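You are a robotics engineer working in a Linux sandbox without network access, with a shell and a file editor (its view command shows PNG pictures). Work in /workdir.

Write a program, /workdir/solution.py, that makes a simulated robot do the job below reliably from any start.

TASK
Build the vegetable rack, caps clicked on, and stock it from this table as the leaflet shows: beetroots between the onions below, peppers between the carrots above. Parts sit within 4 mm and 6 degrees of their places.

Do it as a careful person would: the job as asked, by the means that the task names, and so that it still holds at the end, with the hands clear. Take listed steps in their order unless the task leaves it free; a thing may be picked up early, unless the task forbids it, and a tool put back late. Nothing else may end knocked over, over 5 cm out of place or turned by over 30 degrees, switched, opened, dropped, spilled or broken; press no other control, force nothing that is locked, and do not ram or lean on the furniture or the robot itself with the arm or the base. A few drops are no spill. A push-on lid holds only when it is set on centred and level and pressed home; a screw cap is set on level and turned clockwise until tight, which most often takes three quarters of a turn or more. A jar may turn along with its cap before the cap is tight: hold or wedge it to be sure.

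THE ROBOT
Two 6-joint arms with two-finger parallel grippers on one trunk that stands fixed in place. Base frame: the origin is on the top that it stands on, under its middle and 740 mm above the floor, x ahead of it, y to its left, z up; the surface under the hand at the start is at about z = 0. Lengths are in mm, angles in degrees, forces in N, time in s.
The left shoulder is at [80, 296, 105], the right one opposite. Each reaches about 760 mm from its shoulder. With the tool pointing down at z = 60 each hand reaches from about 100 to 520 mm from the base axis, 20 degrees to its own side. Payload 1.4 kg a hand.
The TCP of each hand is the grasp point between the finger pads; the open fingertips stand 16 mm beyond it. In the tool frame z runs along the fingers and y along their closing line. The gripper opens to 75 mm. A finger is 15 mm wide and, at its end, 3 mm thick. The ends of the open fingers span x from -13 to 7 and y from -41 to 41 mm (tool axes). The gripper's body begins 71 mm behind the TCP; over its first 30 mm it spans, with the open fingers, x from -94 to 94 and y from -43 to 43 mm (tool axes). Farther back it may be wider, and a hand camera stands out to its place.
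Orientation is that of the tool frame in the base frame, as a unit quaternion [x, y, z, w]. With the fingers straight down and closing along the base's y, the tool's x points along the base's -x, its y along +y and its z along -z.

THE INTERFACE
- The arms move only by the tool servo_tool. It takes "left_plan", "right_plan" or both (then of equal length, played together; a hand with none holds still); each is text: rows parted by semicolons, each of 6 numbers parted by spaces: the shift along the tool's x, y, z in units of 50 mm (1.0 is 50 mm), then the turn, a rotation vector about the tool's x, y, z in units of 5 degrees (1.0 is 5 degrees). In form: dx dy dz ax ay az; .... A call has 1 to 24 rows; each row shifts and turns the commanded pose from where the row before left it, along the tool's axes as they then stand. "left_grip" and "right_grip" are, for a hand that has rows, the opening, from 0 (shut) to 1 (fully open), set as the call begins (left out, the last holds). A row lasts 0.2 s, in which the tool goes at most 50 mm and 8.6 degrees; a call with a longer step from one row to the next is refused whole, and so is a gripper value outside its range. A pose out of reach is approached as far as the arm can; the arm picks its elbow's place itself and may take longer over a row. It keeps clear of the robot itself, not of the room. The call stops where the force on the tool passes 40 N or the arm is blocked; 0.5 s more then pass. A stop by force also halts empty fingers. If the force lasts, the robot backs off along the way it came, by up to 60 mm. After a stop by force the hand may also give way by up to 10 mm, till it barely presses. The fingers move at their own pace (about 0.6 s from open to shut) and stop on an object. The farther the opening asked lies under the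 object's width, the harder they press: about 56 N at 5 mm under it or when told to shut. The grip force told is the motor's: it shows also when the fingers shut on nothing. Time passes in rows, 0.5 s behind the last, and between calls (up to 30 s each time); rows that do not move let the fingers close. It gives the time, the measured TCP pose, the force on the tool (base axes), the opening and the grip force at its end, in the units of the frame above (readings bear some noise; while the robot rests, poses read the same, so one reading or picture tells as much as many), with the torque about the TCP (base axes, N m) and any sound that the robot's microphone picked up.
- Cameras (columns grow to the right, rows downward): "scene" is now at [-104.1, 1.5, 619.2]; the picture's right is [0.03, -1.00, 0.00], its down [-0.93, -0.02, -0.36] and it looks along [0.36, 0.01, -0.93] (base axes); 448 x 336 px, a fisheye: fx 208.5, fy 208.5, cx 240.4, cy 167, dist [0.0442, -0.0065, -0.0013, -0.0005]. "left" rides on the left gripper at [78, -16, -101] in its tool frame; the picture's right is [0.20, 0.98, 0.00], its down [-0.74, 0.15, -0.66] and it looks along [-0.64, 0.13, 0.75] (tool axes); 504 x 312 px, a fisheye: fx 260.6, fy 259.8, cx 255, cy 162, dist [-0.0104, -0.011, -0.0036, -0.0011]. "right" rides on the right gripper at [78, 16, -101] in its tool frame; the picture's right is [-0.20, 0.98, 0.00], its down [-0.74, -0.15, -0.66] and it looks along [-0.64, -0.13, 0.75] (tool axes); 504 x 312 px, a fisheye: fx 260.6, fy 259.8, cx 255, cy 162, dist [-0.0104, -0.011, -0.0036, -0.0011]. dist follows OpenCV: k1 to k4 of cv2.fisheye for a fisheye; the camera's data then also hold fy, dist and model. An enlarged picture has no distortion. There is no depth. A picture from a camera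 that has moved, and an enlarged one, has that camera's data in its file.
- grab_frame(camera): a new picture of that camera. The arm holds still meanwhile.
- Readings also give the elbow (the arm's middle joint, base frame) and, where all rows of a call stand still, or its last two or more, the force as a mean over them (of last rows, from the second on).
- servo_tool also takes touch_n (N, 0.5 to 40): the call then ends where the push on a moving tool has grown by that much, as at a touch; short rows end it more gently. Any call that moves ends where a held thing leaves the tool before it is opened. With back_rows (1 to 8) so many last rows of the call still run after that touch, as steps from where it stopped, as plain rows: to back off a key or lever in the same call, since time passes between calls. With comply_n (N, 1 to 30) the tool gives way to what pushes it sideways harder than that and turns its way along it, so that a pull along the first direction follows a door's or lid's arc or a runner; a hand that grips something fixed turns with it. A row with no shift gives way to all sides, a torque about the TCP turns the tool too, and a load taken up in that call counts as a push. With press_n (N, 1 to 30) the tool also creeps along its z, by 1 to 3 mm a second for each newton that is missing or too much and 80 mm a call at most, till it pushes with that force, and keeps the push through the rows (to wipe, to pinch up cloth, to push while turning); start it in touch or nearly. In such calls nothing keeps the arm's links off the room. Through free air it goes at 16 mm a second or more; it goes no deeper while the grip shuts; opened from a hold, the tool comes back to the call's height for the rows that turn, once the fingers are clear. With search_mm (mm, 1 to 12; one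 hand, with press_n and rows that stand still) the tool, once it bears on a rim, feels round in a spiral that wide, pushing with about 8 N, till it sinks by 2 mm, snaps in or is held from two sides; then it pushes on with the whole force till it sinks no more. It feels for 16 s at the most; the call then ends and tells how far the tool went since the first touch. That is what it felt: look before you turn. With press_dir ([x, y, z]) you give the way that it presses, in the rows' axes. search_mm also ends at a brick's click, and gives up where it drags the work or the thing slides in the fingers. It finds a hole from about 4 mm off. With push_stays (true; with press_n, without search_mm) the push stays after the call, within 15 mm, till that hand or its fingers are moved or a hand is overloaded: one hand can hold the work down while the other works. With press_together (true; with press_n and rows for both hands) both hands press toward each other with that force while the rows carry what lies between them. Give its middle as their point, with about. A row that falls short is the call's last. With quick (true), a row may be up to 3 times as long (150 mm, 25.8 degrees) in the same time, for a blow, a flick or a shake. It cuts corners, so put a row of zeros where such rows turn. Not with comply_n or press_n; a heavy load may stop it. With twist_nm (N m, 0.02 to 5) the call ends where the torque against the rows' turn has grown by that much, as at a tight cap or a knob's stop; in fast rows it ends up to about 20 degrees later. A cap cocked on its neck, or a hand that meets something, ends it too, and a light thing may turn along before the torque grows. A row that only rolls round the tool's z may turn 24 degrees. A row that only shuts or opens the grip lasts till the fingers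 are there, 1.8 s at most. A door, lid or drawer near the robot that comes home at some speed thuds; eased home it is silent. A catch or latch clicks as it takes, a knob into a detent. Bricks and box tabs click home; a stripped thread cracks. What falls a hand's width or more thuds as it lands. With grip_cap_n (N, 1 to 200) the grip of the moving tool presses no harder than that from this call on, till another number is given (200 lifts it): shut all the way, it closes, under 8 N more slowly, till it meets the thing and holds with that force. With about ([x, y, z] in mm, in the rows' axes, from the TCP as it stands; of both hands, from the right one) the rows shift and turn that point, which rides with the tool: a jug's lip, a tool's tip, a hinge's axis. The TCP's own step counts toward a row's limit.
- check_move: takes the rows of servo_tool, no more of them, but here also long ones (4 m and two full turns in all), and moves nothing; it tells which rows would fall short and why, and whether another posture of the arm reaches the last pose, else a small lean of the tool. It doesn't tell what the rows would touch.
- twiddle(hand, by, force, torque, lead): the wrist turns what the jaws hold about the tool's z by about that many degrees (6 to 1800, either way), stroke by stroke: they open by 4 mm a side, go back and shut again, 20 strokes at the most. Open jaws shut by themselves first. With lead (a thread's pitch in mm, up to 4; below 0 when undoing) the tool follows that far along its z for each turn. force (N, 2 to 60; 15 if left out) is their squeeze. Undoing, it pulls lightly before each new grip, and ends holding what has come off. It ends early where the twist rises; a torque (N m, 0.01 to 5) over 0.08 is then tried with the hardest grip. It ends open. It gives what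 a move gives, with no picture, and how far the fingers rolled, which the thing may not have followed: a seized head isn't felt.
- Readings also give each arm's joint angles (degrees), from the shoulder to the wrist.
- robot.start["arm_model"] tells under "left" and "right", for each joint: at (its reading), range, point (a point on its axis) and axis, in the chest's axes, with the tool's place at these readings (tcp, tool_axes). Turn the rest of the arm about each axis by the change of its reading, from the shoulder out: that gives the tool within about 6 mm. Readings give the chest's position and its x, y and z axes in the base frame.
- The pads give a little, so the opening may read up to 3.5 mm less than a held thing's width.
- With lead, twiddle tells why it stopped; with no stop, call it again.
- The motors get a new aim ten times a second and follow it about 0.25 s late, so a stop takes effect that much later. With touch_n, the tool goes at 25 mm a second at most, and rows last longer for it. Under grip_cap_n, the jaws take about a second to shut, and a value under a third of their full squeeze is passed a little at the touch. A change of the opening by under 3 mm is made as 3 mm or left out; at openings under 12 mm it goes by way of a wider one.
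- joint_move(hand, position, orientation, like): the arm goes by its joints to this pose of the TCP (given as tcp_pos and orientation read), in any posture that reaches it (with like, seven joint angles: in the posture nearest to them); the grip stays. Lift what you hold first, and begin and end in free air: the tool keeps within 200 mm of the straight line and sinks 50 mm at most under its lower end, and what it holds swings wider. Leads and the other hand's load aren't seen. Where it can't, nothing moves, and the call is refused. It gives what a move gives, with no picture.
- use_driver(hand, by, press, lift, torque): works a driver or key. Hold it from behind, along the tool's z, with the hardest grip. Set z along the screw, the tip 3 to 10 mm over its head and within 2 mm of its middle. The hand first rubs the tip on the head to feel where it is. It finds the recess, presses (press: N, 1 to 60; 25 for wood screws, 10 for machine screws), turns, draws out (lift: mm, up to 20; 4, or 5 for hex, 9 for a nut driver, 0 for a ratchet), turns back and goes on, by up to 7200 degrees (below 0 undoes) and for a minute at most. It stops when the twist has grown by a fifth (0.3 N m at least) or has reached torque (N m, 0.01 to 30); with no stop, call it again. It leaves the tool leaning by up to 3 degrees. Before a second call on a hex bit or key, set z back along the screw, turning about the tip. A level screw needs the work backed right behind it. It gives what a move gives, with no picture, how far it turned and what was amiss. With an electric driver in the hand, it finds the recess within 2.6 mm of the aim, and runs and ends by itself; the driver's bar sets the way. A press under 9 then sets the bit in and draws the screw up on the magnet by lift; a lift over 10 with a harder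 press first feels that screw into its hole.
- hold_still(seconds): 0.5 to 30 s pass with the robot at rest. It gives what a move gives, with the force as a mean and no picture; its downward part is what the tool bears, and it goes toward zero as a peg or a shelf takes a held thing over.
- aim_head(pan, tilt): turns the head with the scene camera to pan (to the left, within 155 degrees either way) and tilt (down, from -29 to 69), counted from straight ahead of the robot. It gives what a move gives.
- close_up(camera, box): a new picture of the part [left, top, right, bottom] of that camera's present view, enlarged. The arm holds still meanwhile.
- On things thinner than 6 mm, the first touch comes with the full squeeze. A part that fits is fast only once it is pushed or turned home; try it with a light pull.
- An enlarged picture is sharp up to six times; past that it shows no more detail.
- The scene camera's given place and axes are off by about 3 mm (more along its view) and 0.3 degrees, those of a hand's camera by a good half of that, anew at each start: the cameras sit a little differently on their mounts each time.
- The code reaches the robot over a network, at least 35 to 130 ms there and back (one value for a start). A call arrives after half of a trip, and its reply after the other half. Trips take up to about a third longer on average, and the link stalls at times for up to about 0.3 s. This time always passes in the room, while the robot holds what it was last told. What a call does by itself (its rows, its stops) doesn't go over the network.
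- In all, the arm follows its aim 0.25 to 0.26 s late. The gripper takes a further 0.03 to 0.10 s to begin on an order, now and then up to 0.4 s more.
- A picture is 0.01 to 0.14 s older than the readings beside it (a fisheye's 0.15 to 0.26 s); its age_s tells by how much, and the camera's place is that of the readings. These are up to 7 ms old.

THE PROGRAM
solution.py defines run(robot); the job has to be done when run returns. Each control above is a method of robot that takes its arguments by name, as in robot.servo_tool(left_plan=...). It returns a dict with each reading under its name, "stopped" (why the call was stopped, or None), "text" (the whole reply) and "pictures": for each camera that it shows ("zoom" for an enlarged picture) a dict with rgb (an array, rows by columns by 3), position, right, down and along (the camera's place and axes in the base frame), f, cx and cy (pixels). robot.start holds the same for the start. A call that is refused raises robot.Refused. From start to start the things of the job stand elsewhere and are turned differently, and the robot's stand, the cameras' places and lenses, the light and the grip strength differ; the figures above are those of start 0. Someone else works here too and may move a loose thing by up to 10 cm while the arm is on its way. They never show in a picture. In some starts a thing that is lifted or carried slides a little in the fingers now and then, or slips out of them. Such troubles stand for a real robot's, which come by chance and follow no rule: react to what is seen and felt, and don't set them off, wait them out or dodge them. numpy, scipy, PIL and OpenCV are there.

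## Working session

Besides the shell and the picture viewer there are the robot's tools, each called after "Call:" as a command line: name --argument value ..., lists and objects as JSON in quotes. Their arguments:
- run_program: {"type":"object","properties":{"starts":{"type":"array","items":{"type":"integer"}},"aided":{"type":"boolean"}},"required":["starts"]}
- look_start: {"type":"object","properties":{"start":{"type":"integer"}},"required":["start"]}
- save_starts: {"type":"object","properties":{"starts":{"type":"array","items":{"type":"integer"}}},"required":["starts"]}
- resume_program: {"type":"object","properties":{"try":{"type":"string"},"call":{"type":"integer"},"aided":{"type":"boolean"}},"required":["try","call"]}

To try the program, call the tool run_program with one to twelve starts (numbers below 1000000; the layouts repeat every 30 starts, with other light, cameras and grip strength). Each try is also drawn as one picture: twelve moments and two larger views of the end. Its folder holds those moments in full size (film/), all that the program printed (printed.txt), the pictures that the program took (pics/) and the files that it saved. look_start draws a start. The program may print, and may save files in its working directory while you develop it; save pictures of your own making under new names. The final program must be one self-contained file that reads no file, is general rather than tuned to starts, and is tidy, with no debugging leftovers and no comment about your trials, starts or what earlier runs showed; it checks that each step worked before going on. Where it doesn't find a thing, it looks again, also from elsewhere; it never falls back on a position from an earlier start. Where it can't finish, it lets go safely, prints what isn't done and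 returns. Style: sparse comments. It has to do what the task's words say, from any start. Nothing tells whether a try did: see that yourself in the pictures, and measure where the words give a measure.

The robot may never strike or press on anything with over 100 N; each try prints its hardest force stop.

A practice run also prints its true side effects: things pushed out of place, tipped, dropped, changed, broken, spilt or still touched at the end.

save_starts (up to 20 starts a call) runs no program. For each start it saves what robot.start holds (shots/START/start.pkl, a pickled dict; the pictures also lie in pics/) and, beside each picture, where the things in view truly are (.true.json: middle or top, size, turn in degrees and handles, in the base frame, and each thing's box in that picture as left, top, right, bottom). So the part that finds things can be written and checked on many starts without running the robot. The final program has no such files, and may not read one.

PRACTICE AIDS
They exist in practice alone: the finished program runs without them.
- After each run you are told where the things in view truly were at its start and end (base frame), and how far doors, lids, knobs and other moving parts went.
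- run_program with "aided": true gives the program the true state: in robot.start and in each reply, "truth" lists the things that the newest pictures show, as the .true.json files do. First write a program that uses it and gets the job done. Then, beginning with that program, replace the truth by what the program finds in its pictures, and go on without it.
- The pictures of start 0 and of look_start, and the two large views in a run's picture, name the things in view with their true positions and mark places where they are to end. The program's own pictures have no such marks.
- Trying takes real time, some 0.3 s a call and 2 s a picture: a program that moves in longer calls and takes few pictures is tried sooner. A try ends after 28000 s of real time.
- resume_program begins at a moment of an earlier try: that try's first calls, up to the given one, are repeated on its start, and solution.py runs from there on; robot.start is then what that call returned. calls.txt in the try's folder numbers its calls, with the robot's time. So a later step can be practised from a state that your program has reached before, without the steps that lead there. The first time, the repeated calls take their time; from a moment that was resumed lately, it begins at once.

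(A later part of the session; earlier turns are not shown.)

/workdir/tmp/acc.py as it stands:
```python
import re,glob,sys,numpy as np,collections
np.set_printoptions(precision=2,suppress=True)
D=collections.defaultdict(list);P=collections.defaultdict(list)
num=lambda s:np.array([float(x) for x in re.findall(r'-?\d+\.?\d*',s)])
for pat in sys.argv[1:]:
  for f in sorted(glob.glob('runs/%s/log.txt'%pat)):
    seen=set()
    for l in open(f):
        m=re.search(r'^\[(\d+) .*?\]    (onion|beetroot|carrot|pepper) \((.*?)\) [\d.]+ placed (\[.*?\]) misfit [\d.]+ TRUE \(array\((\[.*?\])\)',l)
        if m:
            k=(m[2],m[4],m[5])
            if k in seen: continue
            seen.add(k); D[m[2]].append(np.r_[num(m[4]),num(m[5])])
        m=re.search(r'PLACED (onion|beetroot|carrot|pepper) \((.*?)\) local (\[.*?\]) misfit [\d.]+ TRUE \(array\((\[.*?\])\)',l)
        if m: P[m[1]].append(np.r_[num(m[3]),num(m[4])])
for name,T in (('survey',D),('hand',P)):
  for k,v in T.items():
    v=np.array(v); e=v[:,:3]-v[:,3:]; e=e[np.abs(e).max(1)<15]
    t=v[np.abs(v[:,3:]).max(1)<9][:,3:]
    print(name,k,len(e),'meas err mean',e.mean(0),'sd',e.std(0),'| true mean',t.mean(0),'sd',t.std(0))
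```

Call:
run_program --starts '[81,75,70,64,63,67,71,68,86,72]' --aided true

```text
start 81: the program ran to its end; ended at 1464 s after 1010 calls; force stops 0; side effects: none; picture: runs/024_start81/film.png
truly, at the start (base frame, mm): green basket middle [275.0, -239.0, 31.0], turned -88.0 degrees; yellow basket middle [268.0, 7.0, 31.0], turned -179.0 degrees; rack post middle [244.0, 153.0, 101.0], turned -87.0 degrees; rack post middle [303.0, 155.0, 101.0], turned -87.0 degrees; rack post middle [363.0, 158.0, 101.0], turned -87.0 degrees; rack post middle [423.0, 161.0, 101.0], turned -87.0 degrees; red onion middle [174.0, -488.0, 29.0], turned -100.0 degrees; red onion middle [263.0, -578.0, 29.0], turned 60.0 degrees; red onion middle [242.0, -660.0, 29.0], turned 100.0 degrees; red onion middle [349.0, -601.0, 29.0], turned -180.0 degrees; beetroot middle [160.0, -564.0, 27.0], turned -61.0 degrees; beetroot middle [373.0, -519.0, 27.0], turned 139.0 degrees; green pepper middle [143.0, -649.0, 42.0], turned -21.0 degrees; green pepper middle [274.0, -501.0, 42.0], turned 19.0 degrees; carrot middle [400.0, -269.0, 14.0], turned -90.0 degrees; carrot middle [472.0, -256.0, 14.0], turned 85.0 degrees
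truly, at the end (base frame, mm): green basket middle [274.0, -239.0, 31.0], turned -88.0 degrees; yellow basket middle [274.0, -239.0, 157.0], turned 92.0 degrees; rack post middle [230.0, -367.0, 107.0], turned -175.0 degrees; rack post middle [319.0, -110.0, 107.0], turned -118.0 degrees; rack post middle [219.0, -115.0, 107.0], turned -145.0 degrees; red onion middle [245.0, -312.0, 29.0], turned 0.0 degrees; red onion middle [305.0, -164.0, 29.0], turned 111.0 degrees; red onion middle [237.0, -168.0, 29.0], turned -69.0 degrees; beetroot middle [306.0, -237.0, 27.0], turned -9.0 degrees; beetroot middle [238.0, -240.0, 27.0], turned 70.0 degrees; green pepper middle [276.0, -285.0, 168.0], turned 60.0 degrees; green pepper middle [272.0, -195.0, 168.0], turned 73.0 degrees; carrot middle [227.0, -240.0, 144.0], turned 91.0 degrees; carrot middle [326.0, -237.0, 144.0], turned 92.0 degrees; post cap middle [330.0, -363.0, 199.0], turned -73.0 degrees; post cap middle [219.0, -115.0, 199.0], turned -87.0 degrees
[615 920s] SETBACK something came along with the cap
[643 960s] SETBACK something came along with the cap
[669 996s] SETBACK something came along with the cap
[1010 1460s] END real 1953s

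start 75: the program ran to its end; ended at 1419 s after 942 calls; force stops 0; side effects: none; picture: runs/024_start75/film.png
truly, at the start (base frame, mm): green basket middle [255.0, -271.0, 31.0], turned -78.0 degrees; yellow basket middle [321.0, -9.0, 31.0], turned 1.0 degrees; rack post middle [327.0, 152.0, 101.0], turned -92.0 degrees; rack post middle [387.0, 150.0, 101.0], turned -92.0 degrees; rack post middle [447.0, 147.0, 101.0], turned -92.0 degrees; rack post middle [506.0, 145.0, 101.0], turned -92.0 degrees; red onion middle [171.0, -520.0, 29.0], turned -94.0 degrees; red onion middle [270.0, -600.0, 29.0], turned 67.0 degrees; red onion middle [258.0, -684.0, 29.0], turned 107.0 degrees; red onion middle [358.0, -613.0, 29.0], turned -173.0 degrees; beetroot middle [166.0, -598.0, 27.0], turned -55.0 degrees; beetroot middle [372.0, -529.0, 27.0], turned 145.0 degrees; green pepper middle [158.0, -684.0, 42.0], turned -15.0 degrees; green pepper middle [272.0, -523.0, 42.0], turned 25.0 degrees; carrot middle [414.0, -237.0, 14.0], turned -92.0 degrees; carrot middle [481.0, -257.0, 14.0], turned 90.0 degrees
truly, at the end (base frame, mm): green basket middle [255.0, -271.0, 31.0], turned -78.0 degrees; yellow basket middle [256.0, -271.0, 157.0], turned -78.0 degrees; rack post middle [331.0, -385.0, 107.0], turned -168.0 degrees; rack post middle [278.0, -137.0, 107.0], turned -138.0 degrees; rack post middle [180.0, -158.0, 107.0], turned -135.0 degrees; red onion middle [237.0, -349.0, 29.0], turned 67.0 degrees; red onion middle [273.0, -192.0, 29.0], turned 119.0 degrees; red onion middle [206.0, -208.0, 29.0], turned -53.0 degrees; beetroot middle [288.0, -265.0, 27.0], turned -34.0 degrees; beetroot middle [220.0, -278.0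, 27.0], turned 176.0 degrees; green pepper middle [267.0, -318.0, 168.0], turned 50.0 degrees; green pepper middle [249.0, -228.0, 168.0], turned 87.0 degrees; carrot middle [207.0, -284.0, 144.0], turned 102.0 degrees; carrot middle [304.0, -262.0, 144.0], turned 101.0 degrees; post cap middle [233.0, -406.0, 200.0], turned 151.0 degrees; post cap middle [331.0, -385.0, 200.0], turned -92.0 degrees
[942 1416s] END real 1875s

start 70: the program ran to its end; ended at 1274 s after 840 calls; force stops 0; side effects: none; picture: runs/024_start70/film.png
truly, at the start (base frame, mm): green basket middle [273.0, -337.0, 31.0], turned -96.0 degrees; yellow basket middle [305.0, -88.0, 31.0], turned -2.0 degrees; rack post middle [268.0, 65.0, 101.0], turned -88.0 degrees; rack post middle [328.0, 67.0, 101.0], turned -88.0 degrees; rack post middle [388.0, 70.0, 101.0], turned -88.0 degrees; rack post middle [448.0, 72.0, 101.0], turned -88.0 degrees; red onion middle [196.0, -571.0, 29.0], turned -97.0 degrees; red onion middle [288.0, -657.0, 29.0], turned 63.0 degrees; red onion middle [271.0, -740.0, 29.0], turned 103.0 degrees; red onion middle [376.0, -677.0, 29.0], turned -177.0 degrees; beetroot middle [185.0, -648.0, 27.0], turned -58.0 degrees; beetroot middle [395.0, -594.0, 27.0], turned 142.0 degrees; green pepper middle [171.0, -733.0, 42.0], turned -18.0 degrees; green pepper middle [296.0, -580.0, 42.0], turned 22.0 degrees; carrot middle [406.0, -350.0, 14.0], turned -87.0 degrees; carrot middle [487.0, -354.0, 14.0], turned 93.0 degrees
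truly, at the end (base frame, mm): green basket middle [273.0, -337.0, 31.0], turned -96.0 degrees; yellow basket middle [273.0, -337.0, 157.0], turned -96.0 degrees; rack post middle [211.0, -458.0, 107.0], turned 174.0 degrees; rack post middle [310.0, -468.0, 107.0], turned -156.0 degrees; rack post middle [236.0, -206.0, 107.0], turned -101.0 degrees; rack post middle [336.0, -217.0, 107.0], turned -121.0 degrees; red onion middle [233.0, -406.0, 29.0], turned -64.0 degrees; red onion middle [246.0, -261.0, 29.0], turned -124.0 degrees; red onion middle [300.0, -412.0, 29.0], turned -143.0 degrees; beetroot middle [241.0, -332.0, 27.0], turned -135.0 degrees; green pepper middle [280.0, -294.0, 168.0], turned 56.0 degrees; green pepper middle [269.0, -384.0, 168.0], turned 41.0 degrees; carrot middle [226.0, -334.0, 144.0], turned 83.0 degrees; carrot middle [323.0, -342.0, 144.0], turned 84.0 degrees; post cap middle [336.0, -216.0, 200.0], turned -130.0 degrees; post cap middle [310.0, -468.0, 200.0], turned -25.0 degrees
[840 1272s] END real 1788s

start 64: the program ran to its end; ended at 1141 s after 746 calls; force stops 0; side effects: none; picture: runs/024_start64/film.png
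truly, at the start (base frame, mm): green basket middle [272.0, -332.0, 31.0], turned -98.0 degrees; yellow basket middle [264.0, -78.0, 31.0], turned 0.0 degrees; rack post middle [168.0, 53.0, 101.0], turned -91.0 degrees; rack post middle [228.0, 52.0, 101.0], turned -91.0 degrees; rack post middle [288.0, 51.0, 101.0], turned -91.0 degrees; rack post middle [348.0, 51.0, 101.0], turned -91.0 degrees; red onion middle [149.0, -576.0, 29.0], turned -86.0 degrees; red onion middle [256.0, -642.0, 29.0], turned 74.0 degrees; red onion middle [255.0, -727.0, 29.0], turned 114.0 degrees; red onion middle [346.0, -645.0, 29.0], turned -166.0 degrees; beetroot middle [153.0, -653.0, 27.0], turned -47.0 degrees; beetroot middle [349.0, -559.0, 27.0], turned 153.0 degrees; green pepper middle [156.0, -740.0, 42.0], turned -7.0 degrees; green pepper middle [249.0, -566.0, 42.0], turned 33.0 degrees; carrot middle [413.0, -367.0, 14.0], turned -95.0 degrees; carrot middle [480.0, -352.0, 14.0], turned 89.0 degrees
truly, at the end (base frame, mm): green basket middle [272.0, -332.0, 31.0], turned -98.0 degrees; yellow basket middle [272.0, -332.0, 157.0], turned -98.0 degrees; rack post middle [205.0, -450.0, 107.0], turned 140.0 degrees; rack post middle [340.0, -214.0, 107.0], turned -155.0 degrees; rack post middle [241.0, -200.0, 107.0], turned -128.0 degrees; rack post middle [304.0, -464.0, 107.0], turned -165.0 degrees; red onion middle [249.0, -253.0, 29.0], turned 155.0 degrees; red onion middle [230.0, -399.0, 29.0], turned 156.0 degrees; beetroot middle [239.0, -327.0, 27.0], turned -76.0 degrees; green pepper middle [268.0, -375.0, 168.0], turned 54.0 degrees; green pepper middle [280.0, -288.0, 168.0], turned 77.0 degrees; carrot middle [323.0, -340.0, 144.0], turned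 81.0 degrees; carrot middle [219.0, -325.0, 144.0], turned 81.0 degrees; post cap middle [304.0, -464.0, 200.0], turned -13.0 degrees; post cap middle [205.0, -450.0, 200.0], turned -72.0 degrees; post cap middle [340.0, -214.0, 200.0], turned -58.0 degrees
[746 1139s] END real 1644s

start 63: the program ran to its end; ended at 1429 s after 989 calls; force stops 0; side effects: none; picture: runs/024_start63/film.png
truly, at the start (base frame, mm): green basket middle [271.0, -47.0, 31.0], turned -80.0 degrees; yellow basket middle [385.0, 237.0, 31.0], turned 0.0 degrees; rack post middle [263.0, 374.0, 101.0], turned -92.0 degrees; rack post middle [323.0, 373.0, 101.0], turned -92.0 degrees; rack post middle [383.0, 371.0, 101.0], turned -92.0 degrees; rack post middle [443.0, 369.0, 101.0], turned -92.0 degrees; red onion middle [206.0, -329.0, 29.0], turned -85.0 degrees; red onion middle [316.0, -392.0, 29.0], turned 75.0 degrees; red onion middle [317.0, -477.0, 29.0], turned 115.0 degrees; red onion middle [405.0, -392.0, 29.0], turned -165.0 degrees; beetroot middle [213.0, -406.0, 27.0], turned -46.0 degrees; beetroot middle [406.0, -307.0, 27.0], turned 154.0 degrees; green pepper middle [219.0, -492.0, 42.0], turned -6.0 degrees; green pepper middle [307.0, -316.0, 42.0], turned 34.0 degrees; carrot middle [410.0, -48.0, 14.0], turned -91.0 degrees; carrot middle [475.0, -53.0, 14.0], turned 90.0 degrees
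truly, at the end (base frame, mm): green basket middle [271.0, -47.0, 31.0], turned -80.0 degrees; yellow basket middle [271.0, -47.0, 157.0], turned -80.0 degrees; rack post middle [245.0, -180.0, 107.0], turned 160.0 degrees; rack post middle [298.0, 86.0, 107.0], turned -140.0 degrees; rack post middle [199.0, 68.0, 107.0], turned -148.0 degrees; red onion middle [224.0, 18.0, 29.0], turned 176.0 degrees; red onion middle [250.0, -125.0, 29.0], turned 125.0 degrees; beetroot middle [236.0, -53.0, 27.0], turned -87.0 degrees; green pepper middle [264.0, -2.0, 168.0], turned 124.0 degrees; green pepper middle [281.0, -90.0, 168.0], turned 75.0 degrees; carrot middle [224.0, -60.0, 144.0], turned 100.0 degrees; carrot middle [322.0, -38.0, 144.0], turned 100.0 degrees; post cap middle [343.0, -162.0, 199.0], turned 172.0 degrees; post cap middle [245.0, -180.0, 200.0], turned -161.0 degrees; post cap middle [199.0, 68.0, 199.0], turned -62.0 degrees; post cap middle [298.0, 86.0, 200.0], turned -87.0 degrees
[639 930s] SETBACK something came along with the cap
[664 965s] SETBACK something came along with the cap
[989 1426s] END real 1972s

start 67: the program ran to its end; ended at 1365 s after 957 calls; force stops 0; side effects: none; picture: runs/024_start67/film.png
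truly, at the start (base frame, mm): green basket middle [166.0, -10.0, 31.0], turned -86.0 degrees; yellow basket middle [352.0, 259.0, 31.0], turned 170.0 degrees; rack post middle [274.0, 427.0, 101.0], turned -94.0 degrees; rack post middle [334.0, 423.0, 101.0], turned -94.0 degrees; rack post middle [394.0, 419.0, 101.0], turned -94.0 degrees; rack post middle [453.0, 414.0, 101.0], turned -94.0 degrees; red onion middle [231.0, -248.0, 29.0], turned -94.0 degrees; red onion middle [329.0, -330.0, 29.0], turned 66.0 degrees; red onion middle [316.0, -413.0, 29.0], turned 106.0 degrees; red onion middle [417.0, -344.0, 29.0], turned -174.0 degrees; beetroot middle [225.0, -326.0, 27.0], turned -55.0 degrees; beetroot middle [432.0, -260.0, 27.0], turned 145.0 degrees; green pepper middle [216.0, -412.0, 42.0], turned -15.0 degrees; green pepper middle [332.0, -253.0, 42.0], turned 25.0 degrees; carrot middle [346.0, 0.0, 14.0], turned -108.0 degrees; carrot middle [471.0, -8.0, 14.0], turned 78.0 degrees
truly, at the end (base frame, mm): green basket middle [233.0, 34.0, 31.0], turned -86.0 degrees; yellow basket middle [233.0, 34.0, 157.0], turned 94.0 degrees; rack post middle [175.0, 157.0, 107.0], turned -149.0 degrees; rack post middle [274.0, 164.0, 107.0], turned -146.0 degrees; rack post middle [192.0, -95.0, 107.0], turned -176.0 degrees; red onion middle [193.0, 105.0, 29.0], turned 129.0 degrees; red onion middle [204.0, -41.0, 29.0], turned 19.0 degrees; red onion middle [262.0, 110.0, 29.0], turned -100.0 degrees; beetroot middle [199.0, 31.0, 27.0], turned -92.0 degrees; green pepper middle [230.0, 78.0, 168.0], turned 115.0 degrees; green pepper middle [236.0, -11.0, 168.0], turned 71.0 degrees; carrot middle [183.0, 31.0, 144.0], turned 94.0 degrees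; carrot middle [282.0, 40.0, 144.0], turned 94.0 degrees; post cap middle [292.0, -88.0, 199.0], turned 59.0 degrees; post cap middle [192.0, -95.0, 200.0], turned -100.0 degrees; post cap middle [174.0, 157.0, 199.0], turned -6.0 degrees
[34 51s] SETBACK the green basket is not where it was
[957 1362s] END real 1898s

start 71: the program ran to its end; ended at 1384 s after 879 calls; force stops 0; side effects: none; picture: runs/024_start71/film.png
truly, at the start (base frame, mm): green basket middle [232.0, 60.0, 31.0], turned -93.0 degrees; yellow basket middle [314.0, 300.0, 31.0], turned 1.0 degrees; rack post middle [289.0, 472.0, 101.0], turned -100.0 degrees; rack post middle [348.0, 462.0, 101.0], turned -100.0 degrees; rack post middle [407.0, 451.0, 101.0], turned -100.0 degrees; rack post middle [466.0, 441.0, 101.0], turned -100.0 degrees; red onion middle [220.0, -234.0, 29.0], turned -83.0 degrees; red onion middle [331.0, -296.0, 29.0], turned 77.0 degrees; red onion middle [334.0, -380.0, 29.0], turned 117.0 degrees; red onion middle [421.0, -294.0, 29.0], turned -163.0 degrees; beetroot middle [229.0, -312.0, 27.0], turned -45.0 degrees; beetroot middle [420.0, -208.0, 27.0], turned 155.0 degrees; green pepper middle [236.0, -398.0, 42.0], turned -5.0 degrees; green pepper middle [320.0, -219.0, 42.0], turned 35.0 degrees; carrot middle [361.0, 104.0, 14.0], turned -85.0 degrees; carrot middle [458.0, 63.0, 14.0], turned 88.0 degrees
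truly, at the end (base frame, mm): green basket middle [232.0, 60.0, 31.0], turned -93.0 degrees; yellow basket middle [232.0, 60.0, 157.0], turned -93.0 degrees; rack post middle [189.0, 189.0, 107.0], turned -179.0 degrees; rack post middle [289.0, 184.0, 107.0], turned -153.0 degrees; rack post middle [176.0, -64.0, 107.0], turned 177.0 degrees; rack post middle [276.0, -69.0, 107.0], turned -180.0 degrees; red onion middle [202.0, 135.0, 29.0], turned 154.0 degrees; red onion middle [195.0, -12.0, 29.0], turned 170.0 degrees; beetroot middle [198.0, 61.0, 27.0], turned -147.0 degrees; green pepper middle [234.0, 103.0, 168.0], turned 149.0 degrees; green pepper middle [230.0, 17.0, 168.0], turned 62.0 degrees; carrot middle [184.0, 64.0, 144.0], turned 86.0 degrees; carrot middle [283.0, 57.0, 144.0], turned 86.0 degrees; post cap middle [189.0, 189.0, 199.0], turned -53.0 degrees; post cap middle [176.0, -64.0, 200.0], turned -158.0 degrees; post cap middle [276.0, -69.0, 199.0], turned -116.0 degrees
[28 41s] SETBACK the yellow basket is not where it was
[879 1380s] END real 1894s

start 68: the program ran to its end; ended at 1576 s after 1037 calls; force stops 0; side effects: none; picture: runs/024_start68/film.png
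truly, at the start (base frame, mm): green basket middle [270.0, -269.0, 31.0], turned -82.0 degrees; yellow basket middle [216.0, -4.0, 31.0], turned -174.0 degrees; rack post middle [230.0, 162.0, 101.0], turned -86.0 degrees; rack post middle [289.0, 166.0, 101.0], turned -86.0 degrees; rack post middle [349.0, 171.0, 101.0], turned -86.0 degrees; rack post middle [409.0, 175.0, 101.0], turned -86.0 degrees; red onion middle [218.0, -525.0, 29.0], turned -83.0 degrees; red onion middle [330.0, -585.0, 29.0], turned 77.0 degrees; red onion middle [334.0, -670.0, 29.0], turned 117.0 degrees; red onion middle [419.0, -582.0, 29.0], turned -163.0 degrees; beetroot middle [227.0, -603.0, 27.0], turned -44.0 degrees; beetroot middle [417.0, -497.0, 27.0], turned 156.0 degrees; green pepper middle [236.0, -689.0, 42.0], turned -4.0 degrees; green pepper middle [318.0, -509.0, 42.0], turned 36.0 degrees; carrot middle [408.0, -263.0, 14.0], turned -90.0 degrees; carrot middle [479.0, -250.0, 14.0], turned 87.0 degrees
truly, at the end (base frame, mm): green basket middle [270.0, -269.0, 31.0], turned -82.0 degrees; yellow basket middle [270.0, -269.0, 157.0], turned 98.0 degrees; rack post middle [238.0, -401.0, 107.0], turned -172.0 degrees; rack post middle [337.0, -387.0, 107.0], turned -171.0 degrees; rack post middle [301.0, -136.0, 107.0], turned -116.0 degrees; rack post middle [202.0, -151.0, 107.0], turned -114.0 degrees; red onion middle [248.0, -344.0, 29.0], turned 34.0 degrees; red onion middle [295.0, -191.0, 29.0], turned 116.0 degrees; red onion middle [228.0, -202.0, 29.0], turned -55.0 degrees; beetroot middle [236.0, -273.0, 27.0], turned 84.0 degrees; green pepper middle [265.0, -226.0, 168.0], turned 92.0 degrees; green pepper middle [279.0, -314.0, 168.0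], turned 51.0 degrees; carrot middle [221.0, -277.0, 144.0], turned 97.0 degrees; carrot middle [319.0, -261.0, 144.0], turned 99.0 degrees; post cap middle [337.0, -387.0, 200.0], turned 15.0 degrees; post cap middle [202.0, -150.0, 200.0], turned -112.0 degrees
[1037 1573s] END real 2070s

start 86: the program ran to its end; ended at 1420 s after 912 calls; force stops 0; side effects: none; picture: runs/024_start86/film.png
truly, at the start (base frame, mm): green basket middle [249.0, -264.0, 31.0], turned -89.0 degrees; yellow basket middle [207.0, 27.0, 31.0], turned 173.0 degrees; rack post middle [163.0, 177.0, 101.0], turned -91.0 degrees; rack post middle [223.0, 175.0, 101.0], turned -91.0 degrees; rack post middle [283.0, 174.0, 101.0], turned -91.0 degrees; rack post middle [343.0, 172.0, 101.0], turned -91.0 degrees; red onion middle [140.0, -511.0, 29.0], turned -95.0 degrees; red onion middle [237.0, -593.0, 29.0], turned 66.0 degrees; red onion middle [224.0, -676.0, 29.0], turned 106.0 degrees; red onion middle [326.0, -608.0, 29.0], turned -174.0 degrees; beetroot middle [134.0, -589.0, 27.0], turned -56.0 degrees; beetroot middle [341.0, -524.0, 27.0], turned 144.0 degrees; green pepper middle [124.0, -675.0, 42.0], turned -16.0 degrees; green pepper middle [241.0, -516.0, 42.0], turned 24.0 degrees; carrot middle [392.0, -254.0, 14.0], turned -98.0 degrees; carrot middle [500.0, -233.0, 14.0], turned 92.0 degrees
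truly, at the end (base frame, mm): green basket middle [249.0, -264.0, 31.0], turned -89.0 degrees; yellow basket middle [249.0, -264.0, 157.0], turned 91.0 degrees; rack post middle [196.0, -139.0, 107.0], turned -119.0 degrees; rack post middle [296.0, -136.0, 107.0], turned -124.0 degrees; rack post middle [301.0, -389.0, 107.0], turned -175.0 degrees; red onion middle [214.0, -337.0, 29.0], turned 146.0 degrees; red onion middle [212.0, -193.0, 29.0], turned -64.0 degrees; beetroot middle [214.0, -263.0, 27.0], turned 76.0 degrees; green pepper middle [252.0, -309.0, 168.0], turned 67.0 degrees; green pepper middle [251.0, -220.0, 168.0], turned 86.0 degrees; carrot middle [200.0, -265.0, 144.0], turned -87.0 degrees; carrot middle [301.0, -264.0, 144.0], turned -89.0 degrees; post cap middle [296.0, -136.0, 200.0], turned -84.0 degrees; post cap middle [201.0, -391.0, 200.0], turned -99.0 degrees; post cap middle [196.0, -139.0, 200.0], turned 29.0 degrees; post cap middle [301.0, -389.0, 200.0], turned -67.0 degrees
[912 1416s] END real 1903s

start 72: the program ran to its end; ended at 1359 s after 887 calls; force stops 0; side effects: none; picture: runs/024_start72/film.png
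truly, at the start (base frame, mm): green basket middle [259.0, 45.0, 31.0], turned -103.0 degrees; yellow basket middle [284.0, 298.0, 31.0], turned 2.0 degrees; rack post middle [182.0, 471.0, 101.0], turned -96.0 degrees; rack post middle [241.0, 464.0, 101.0], turned -96.0 degrees; rack post middle [301.0, 458.0, 101.0], turned -96.0 degrees; rack post middle [361.0, 452.0, 101.0], turned -96.0 degrees; red onion middle [228.0, -200.0, 29.0], turned -94.0 degrees; red onion middle [326.0, -281.0, 29.0], turned 66.0 degrees; red onion middle [313.0, -365.0, 29.0], turned 106.0 degrees; red onion middle [414.0, -295.0, 29.0], turned -174.0 degrees; beetroot middle [222.0, -278.0, 27.0], turned -55.0 degrees; beetroot middle [429.0, -211.0, 27.0], turned 145.0 degrees; green pepper middle [213.0, -364.0, 42.0], turned -15.0 degrees; green pepper middle [329.0, -204.0, 42.0], turned 25.0 degrees; carrot middle [411.0, 47.0, 14.0], turned -92.0 degrees; carrot middle [496.0, 49.0, 14.0], turned 93.0 degrees
truly, at the end (base frame, mm): green basket middle [259.0, 45.0, 31.0], turned -103.0 degrees; yellow basket middle [259.0, 45.0, 157.0], turned 77.0 degrees; rack post middle [280.0, -90.0, 107.0], turned 161.0 degrees; rack post middle [336.0, 157.0, 107.0], turned -169.0 degrees; rack post middle [238.0, 179.0, 107.0], turned -156.0 degrees; rack post middle [182.0, -67.0, 107.0], turned 174.0 degrees; red onion middle [242.0, 125.0, 29.0], turned 113.0 degrees; red onion middle [208.0, -20.0, 29.0], turned 113.0 degrees; beetroot middle [226.0, 54.0, 27.0], turned -148.0 degrees; green pepper middle [248.0, 1.0, 168.0], turned 130.0 degrees; green pepper middle [269.0, 88.0, 168.0], turned 63.0 degrees; carrot middle [207.0, 53.0, 145.0], turned 76.0 degrees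; carrot middle [309.0, 34.0, 145.0], turned 77.0 degrees; post cap middle [336.0, 157.0, 200.0], turned -10.0 degrees; post cap middle [239.0, 179.0, 200.0], turned -18.0 degrees; post cap middle [182.0, -67.0, 200.0], turned -48.0 degrees
[887 1356s] END real 1862s
```

```bash
cd /workdir && ls runs/024_start81 | grep -v '^f[0-9]' && for s in 81 75 70 64 63 67 71 68 86 72; do echo == $s; tac runs/024_start$s/log.txt | awk '/RECOVER/{exit} {print}' | tac | grep -E "(carrot|pepper|onion|beetroot) \(.*placed" | sed -E 's/\([^)]*\) [0-9.]+ placed//; s/array//' | cut -c1-120 | grep -E "carrot|pepper"; grep -cE "MEND" runs/024_start$s/log.txt; done; python3 tmp/acc.py '024*'
```

```text
cal.pkl
calls.txt
film
film.png
log.pkl
log.txt
pics
printed.txt
solution.py
states.pkl
== 81
[1010 1460s]    carrot  [ 0.3 -3.1  1.1] misfit 0.82 TRUE (([ 0. , -3. ,  0.6]), 91.0, 10)
[1010 1460s]    carrot  [ 0.1 -2.9 -0.3] misfit 0.72 TRUE (([ 0. , -2. ,  0.2]), 92.0, 10)
[1010 1460s]    pepper  [-0.6 -0.4  0. ] misfit 0.17 TRUE (([0. , 0.5, 0. ]), 73.0, 3)
[1010 1460s]    pepper  [-2.9 -0.1 -0.1] misfit 0.72 TRUE (([-2. , -0.4,  0. ]), 60.0, 3)
7
== 75
[942 1416s]    carrot  [ 0.2  0.9 -0.8] misfit 0.31 TRUE (([ 0. ,  1.2, -1.2]), 101.0, 10)
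[942 1416s]    carrot  [ 0.6 -0.5 -2.3] misfit 0.60 TRUE (([ 0. ,  0.6, -2.5]), 102.0, 10)
[942 1416s]    pepper  [ 0.3 -2.2  0. ] misfit 0.56 TRUE (([-0.5, -2.1,  0. ]), 87.0, 3)
[942 1416s]    pepper  [-2.7 -1.8 -0. ] misfit 0.80 TRUE (([-4.3, -1. ,  0. ]), 50.0, 3)
3
== 70
[840 1272s]    carrot  [-0.3 -2.6 -1.5] misfit 0.76 TRUE (([ 0. , -2.9, -1.9]), 83.0, 9)
[840 1272s]    carrot  [ 0.3 -0.4 -0.1] misfit 0.13 TRUE (([ 0. , -0.2,  0.3]), 84.0, 9)
[840 1272s]    pepper  [ 0.3 -2.5  0. ] misfit 0.62 TRUE (([-0.5, -2.5,  0. ]), 56.0, 3)
[840 1272s]    pepper  [-2.5 -0.7 -0. ] misfit 0.65 TRUE (([-3.2, -0.9,  0. ]), 41.0, 3)
3
== 64
[746 1139s]    carrot  [ 0.3 -1.9 -0.4] misfit 0.50 TRUE (([ 0. , -1.6, -0.8]), 81.0, 9)
[746 1139s]    carrot  [ 0.8  2.7 -1.9] misfit 0.86 TRUE (([ 0. ,  3.5, -0.4]), 81.0, 9)
[746 1139s]    pepper  [ 0.9 -0.5  0.1] misfit 0.27 TRUE (([ 0.7, -1.8,  0. ]), 77.0, 2)
[746 1139s]    pepper  [ 1.1 -0.6 -0. ] misfit 0.32 TRUE (([ 0.9, -2. ,  0. ]), 54.0, 3)
2
== 63
[989 1426s]    carrot  [-0.1 -1.2 -3.9] misfit 1.02 TRUE (([ 0. , -1.5, -4.6]), 100.0, 10)
[989 1426s]    carrot  [ 0.5 -2.3 -0.1] misfit 0.59 TRUE (([ 0. , -1.8,  0. ]), 100.0, 10)
[989 1426s]    pepper  [ 0.  -2.7 -0.1] misfit 0.67 TRUE (([-0.1, -2.4,  0. ]), 75.0, 3)
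[989 1426s]    pepper  [ 2.2 -1.1 -0. ] misfit 0.62 TRUE (([ 1.5, -0.9,  0. ]), 124.0, 3)
7
== 67
[957 1362s]    carrot  [-0.  -0.2 -0.4] misfit 0.10 TRUE (([0. , 0.1, 0.5]), 94.0, 10)
[957 1362s]    carrot  [-0.  -0.7  1.8] misfit 0.49 TRUE (([0. , 0.7, 2.6]), 94.0, 10)
[957 1362s]    pepper  [-0.7 -0.8  0. ] misfit 0.26 TRUE (([-1.1,  0.1,  0. ]), 71.0, 3)
[957 1362s]    pepper  [ 0.6 -0.9 -0.1] misfit 0.27 TRUE (([ 0.1, -0.1,  0. ]), 115.0, 3)
4
== 71
[879 1380s]    carrot  [ 0.3 -1.8  2. ] misfit 0.67 TRUE (([ 0. , -1.9,  1.5]), 86.0, 9)
[879 1380s]    carrot  [ 0.1 -1.1  0.5] misfit 0.31 TRUE (([ 0. , -1.1, -0.3]), 86.0, 9)
[879 1380s]    pepper  [ 2.2 -0.6  0.1] misfit 0.56 TRUE (([ 1. , -0.3,  0. ]), 62.0, 3)
[879 1380s]    pepper  [-0.   0.4 -0.2] misfit 0.12 TRUE (([-1. ,  0.3,  0. ]), 149.0, 3)
3
== 68
[1037 1573s]    carrot  [ 0.1 -1.1 -1.9] misfit 0.55 TRUE (([ 0. , -0.4, -1.1]), 97.0, 9)
[1037 1573s]    carrot  [ 0.6 -0.8  0.1] misfit 0.26 TRUE (([0. , 0.4, 1.1]), 99.0, 9)
[1037 1573s]    pepper  [ 0.5 -0.4  0.1] misfit 0.17 TRUE (([-0.7, -1. ,  0. ]), 92.0, 3)
[1037 1573s]    pepper  [-0.9 -3.  -0. ] misfit 0.80 TRUE (([-1.8, -2.6,  0. ]), 51.0, 3)
7
== 86
[912 1416s]    carrot  [-0.  -1.8  0.7] misfit 0.48 TRUE (([ 0. , -1. , -0.1]), -87.0, 10)
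[912 1416s]    carrot  [ 0.6 -1.9 -0.9] misfit 0.54 TRUE (([ 0. , -2. , -0.9]), -89.0, 10)
[912 1416s]    pepper  [ 0.6 -2.9  0.1] misfit 0.74 TRUE (([-0. , -2.8,  0. ]), 86.0, 2)
[912 1416s]    pepper  [-1.  -1.7 -0.2] misfit 0.49 TRUE (([-1. , -2.2,  0. ]), 67.0, 3)
3
== 72
[887 1356s]    carrot  [ 0.2  2.8 -3.1] misfit 1.05 TRUE (([-1. ,  2.5, -3.9]), 76.0, 10)
[887 1356s]    carrot  [-0.2 -2.5 -3. ] misfit 0.98 TRUE (([-1. , -1.2,  0.5]), 77.0, 10)
[887 1356s]    pepper  [ 0.9  0.2 -0.1] misfit 0.23 TRUE (([ 0.1, -0.1,  0. ]), 63.0, 3)
[887 1356s]    pepper  [-0.1  1.  -0. ] misfit 0.24 TRUE (([-1.3,  0.8,  0. ]), 130.0, 3)
5
survey onion 132 meas err mean [ 0.3  -0.32  0.  ] sd [0.8 1.  0. ] | true mean [ 0.48 -0.05  0.  ] sd [0.98 1.19 0.  ]
survey beetroot 49 meas err mean [ 0.28 -0.26  0.  ] sd [0.39 0.61 0.  ] | true mean [0.4  0.36 0.  ] sd [0.76 1.43 0.  ]
survey carrot 82 meas err mean [ 0.3  -0.55 -0.11] sd [0.4  0.68 0.85] | true mean [-0.11 -0.65 -0.26] sd [0.32 1.69 1.61]
survey pepper 54 meas err mean [ 0.54 -0.13 -0.01] sd [0.58 0.77 0.09] | true mean [-0.2  -1.77  0.  ] sd [1.43 1.91 0.  ]
hand onion 41 meas err mean [ 0.27 -0.51  0.  ] sd [1.07 1.09 0.  ] | true mean [ 0.56 -0.02  0.  ] sd [1.01 1.17 0.  ]
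hand beetroot 20 meas err mean [-0.08 -0.52  0.  ] sd [0.4  0.92 0.  ] | true mean [0.35 0.18 0.  ] sd [0.75 1.33 0.  ]
hand carrot 20 meas err mean [ 0.3  -0.67  1.36] sd [0.48 0.97 1.41] | true mean [-0.2  -0.67  0.11] sd [0.4  1.02 1.08]
hand pepper 37 meas err mean [ 0.8   0.68 -0.03] sd [0.72 1.6  0.1 ] | true mean [-0.29 -1.73  0.  ] sd [1.51 1.88 0.  ]
```

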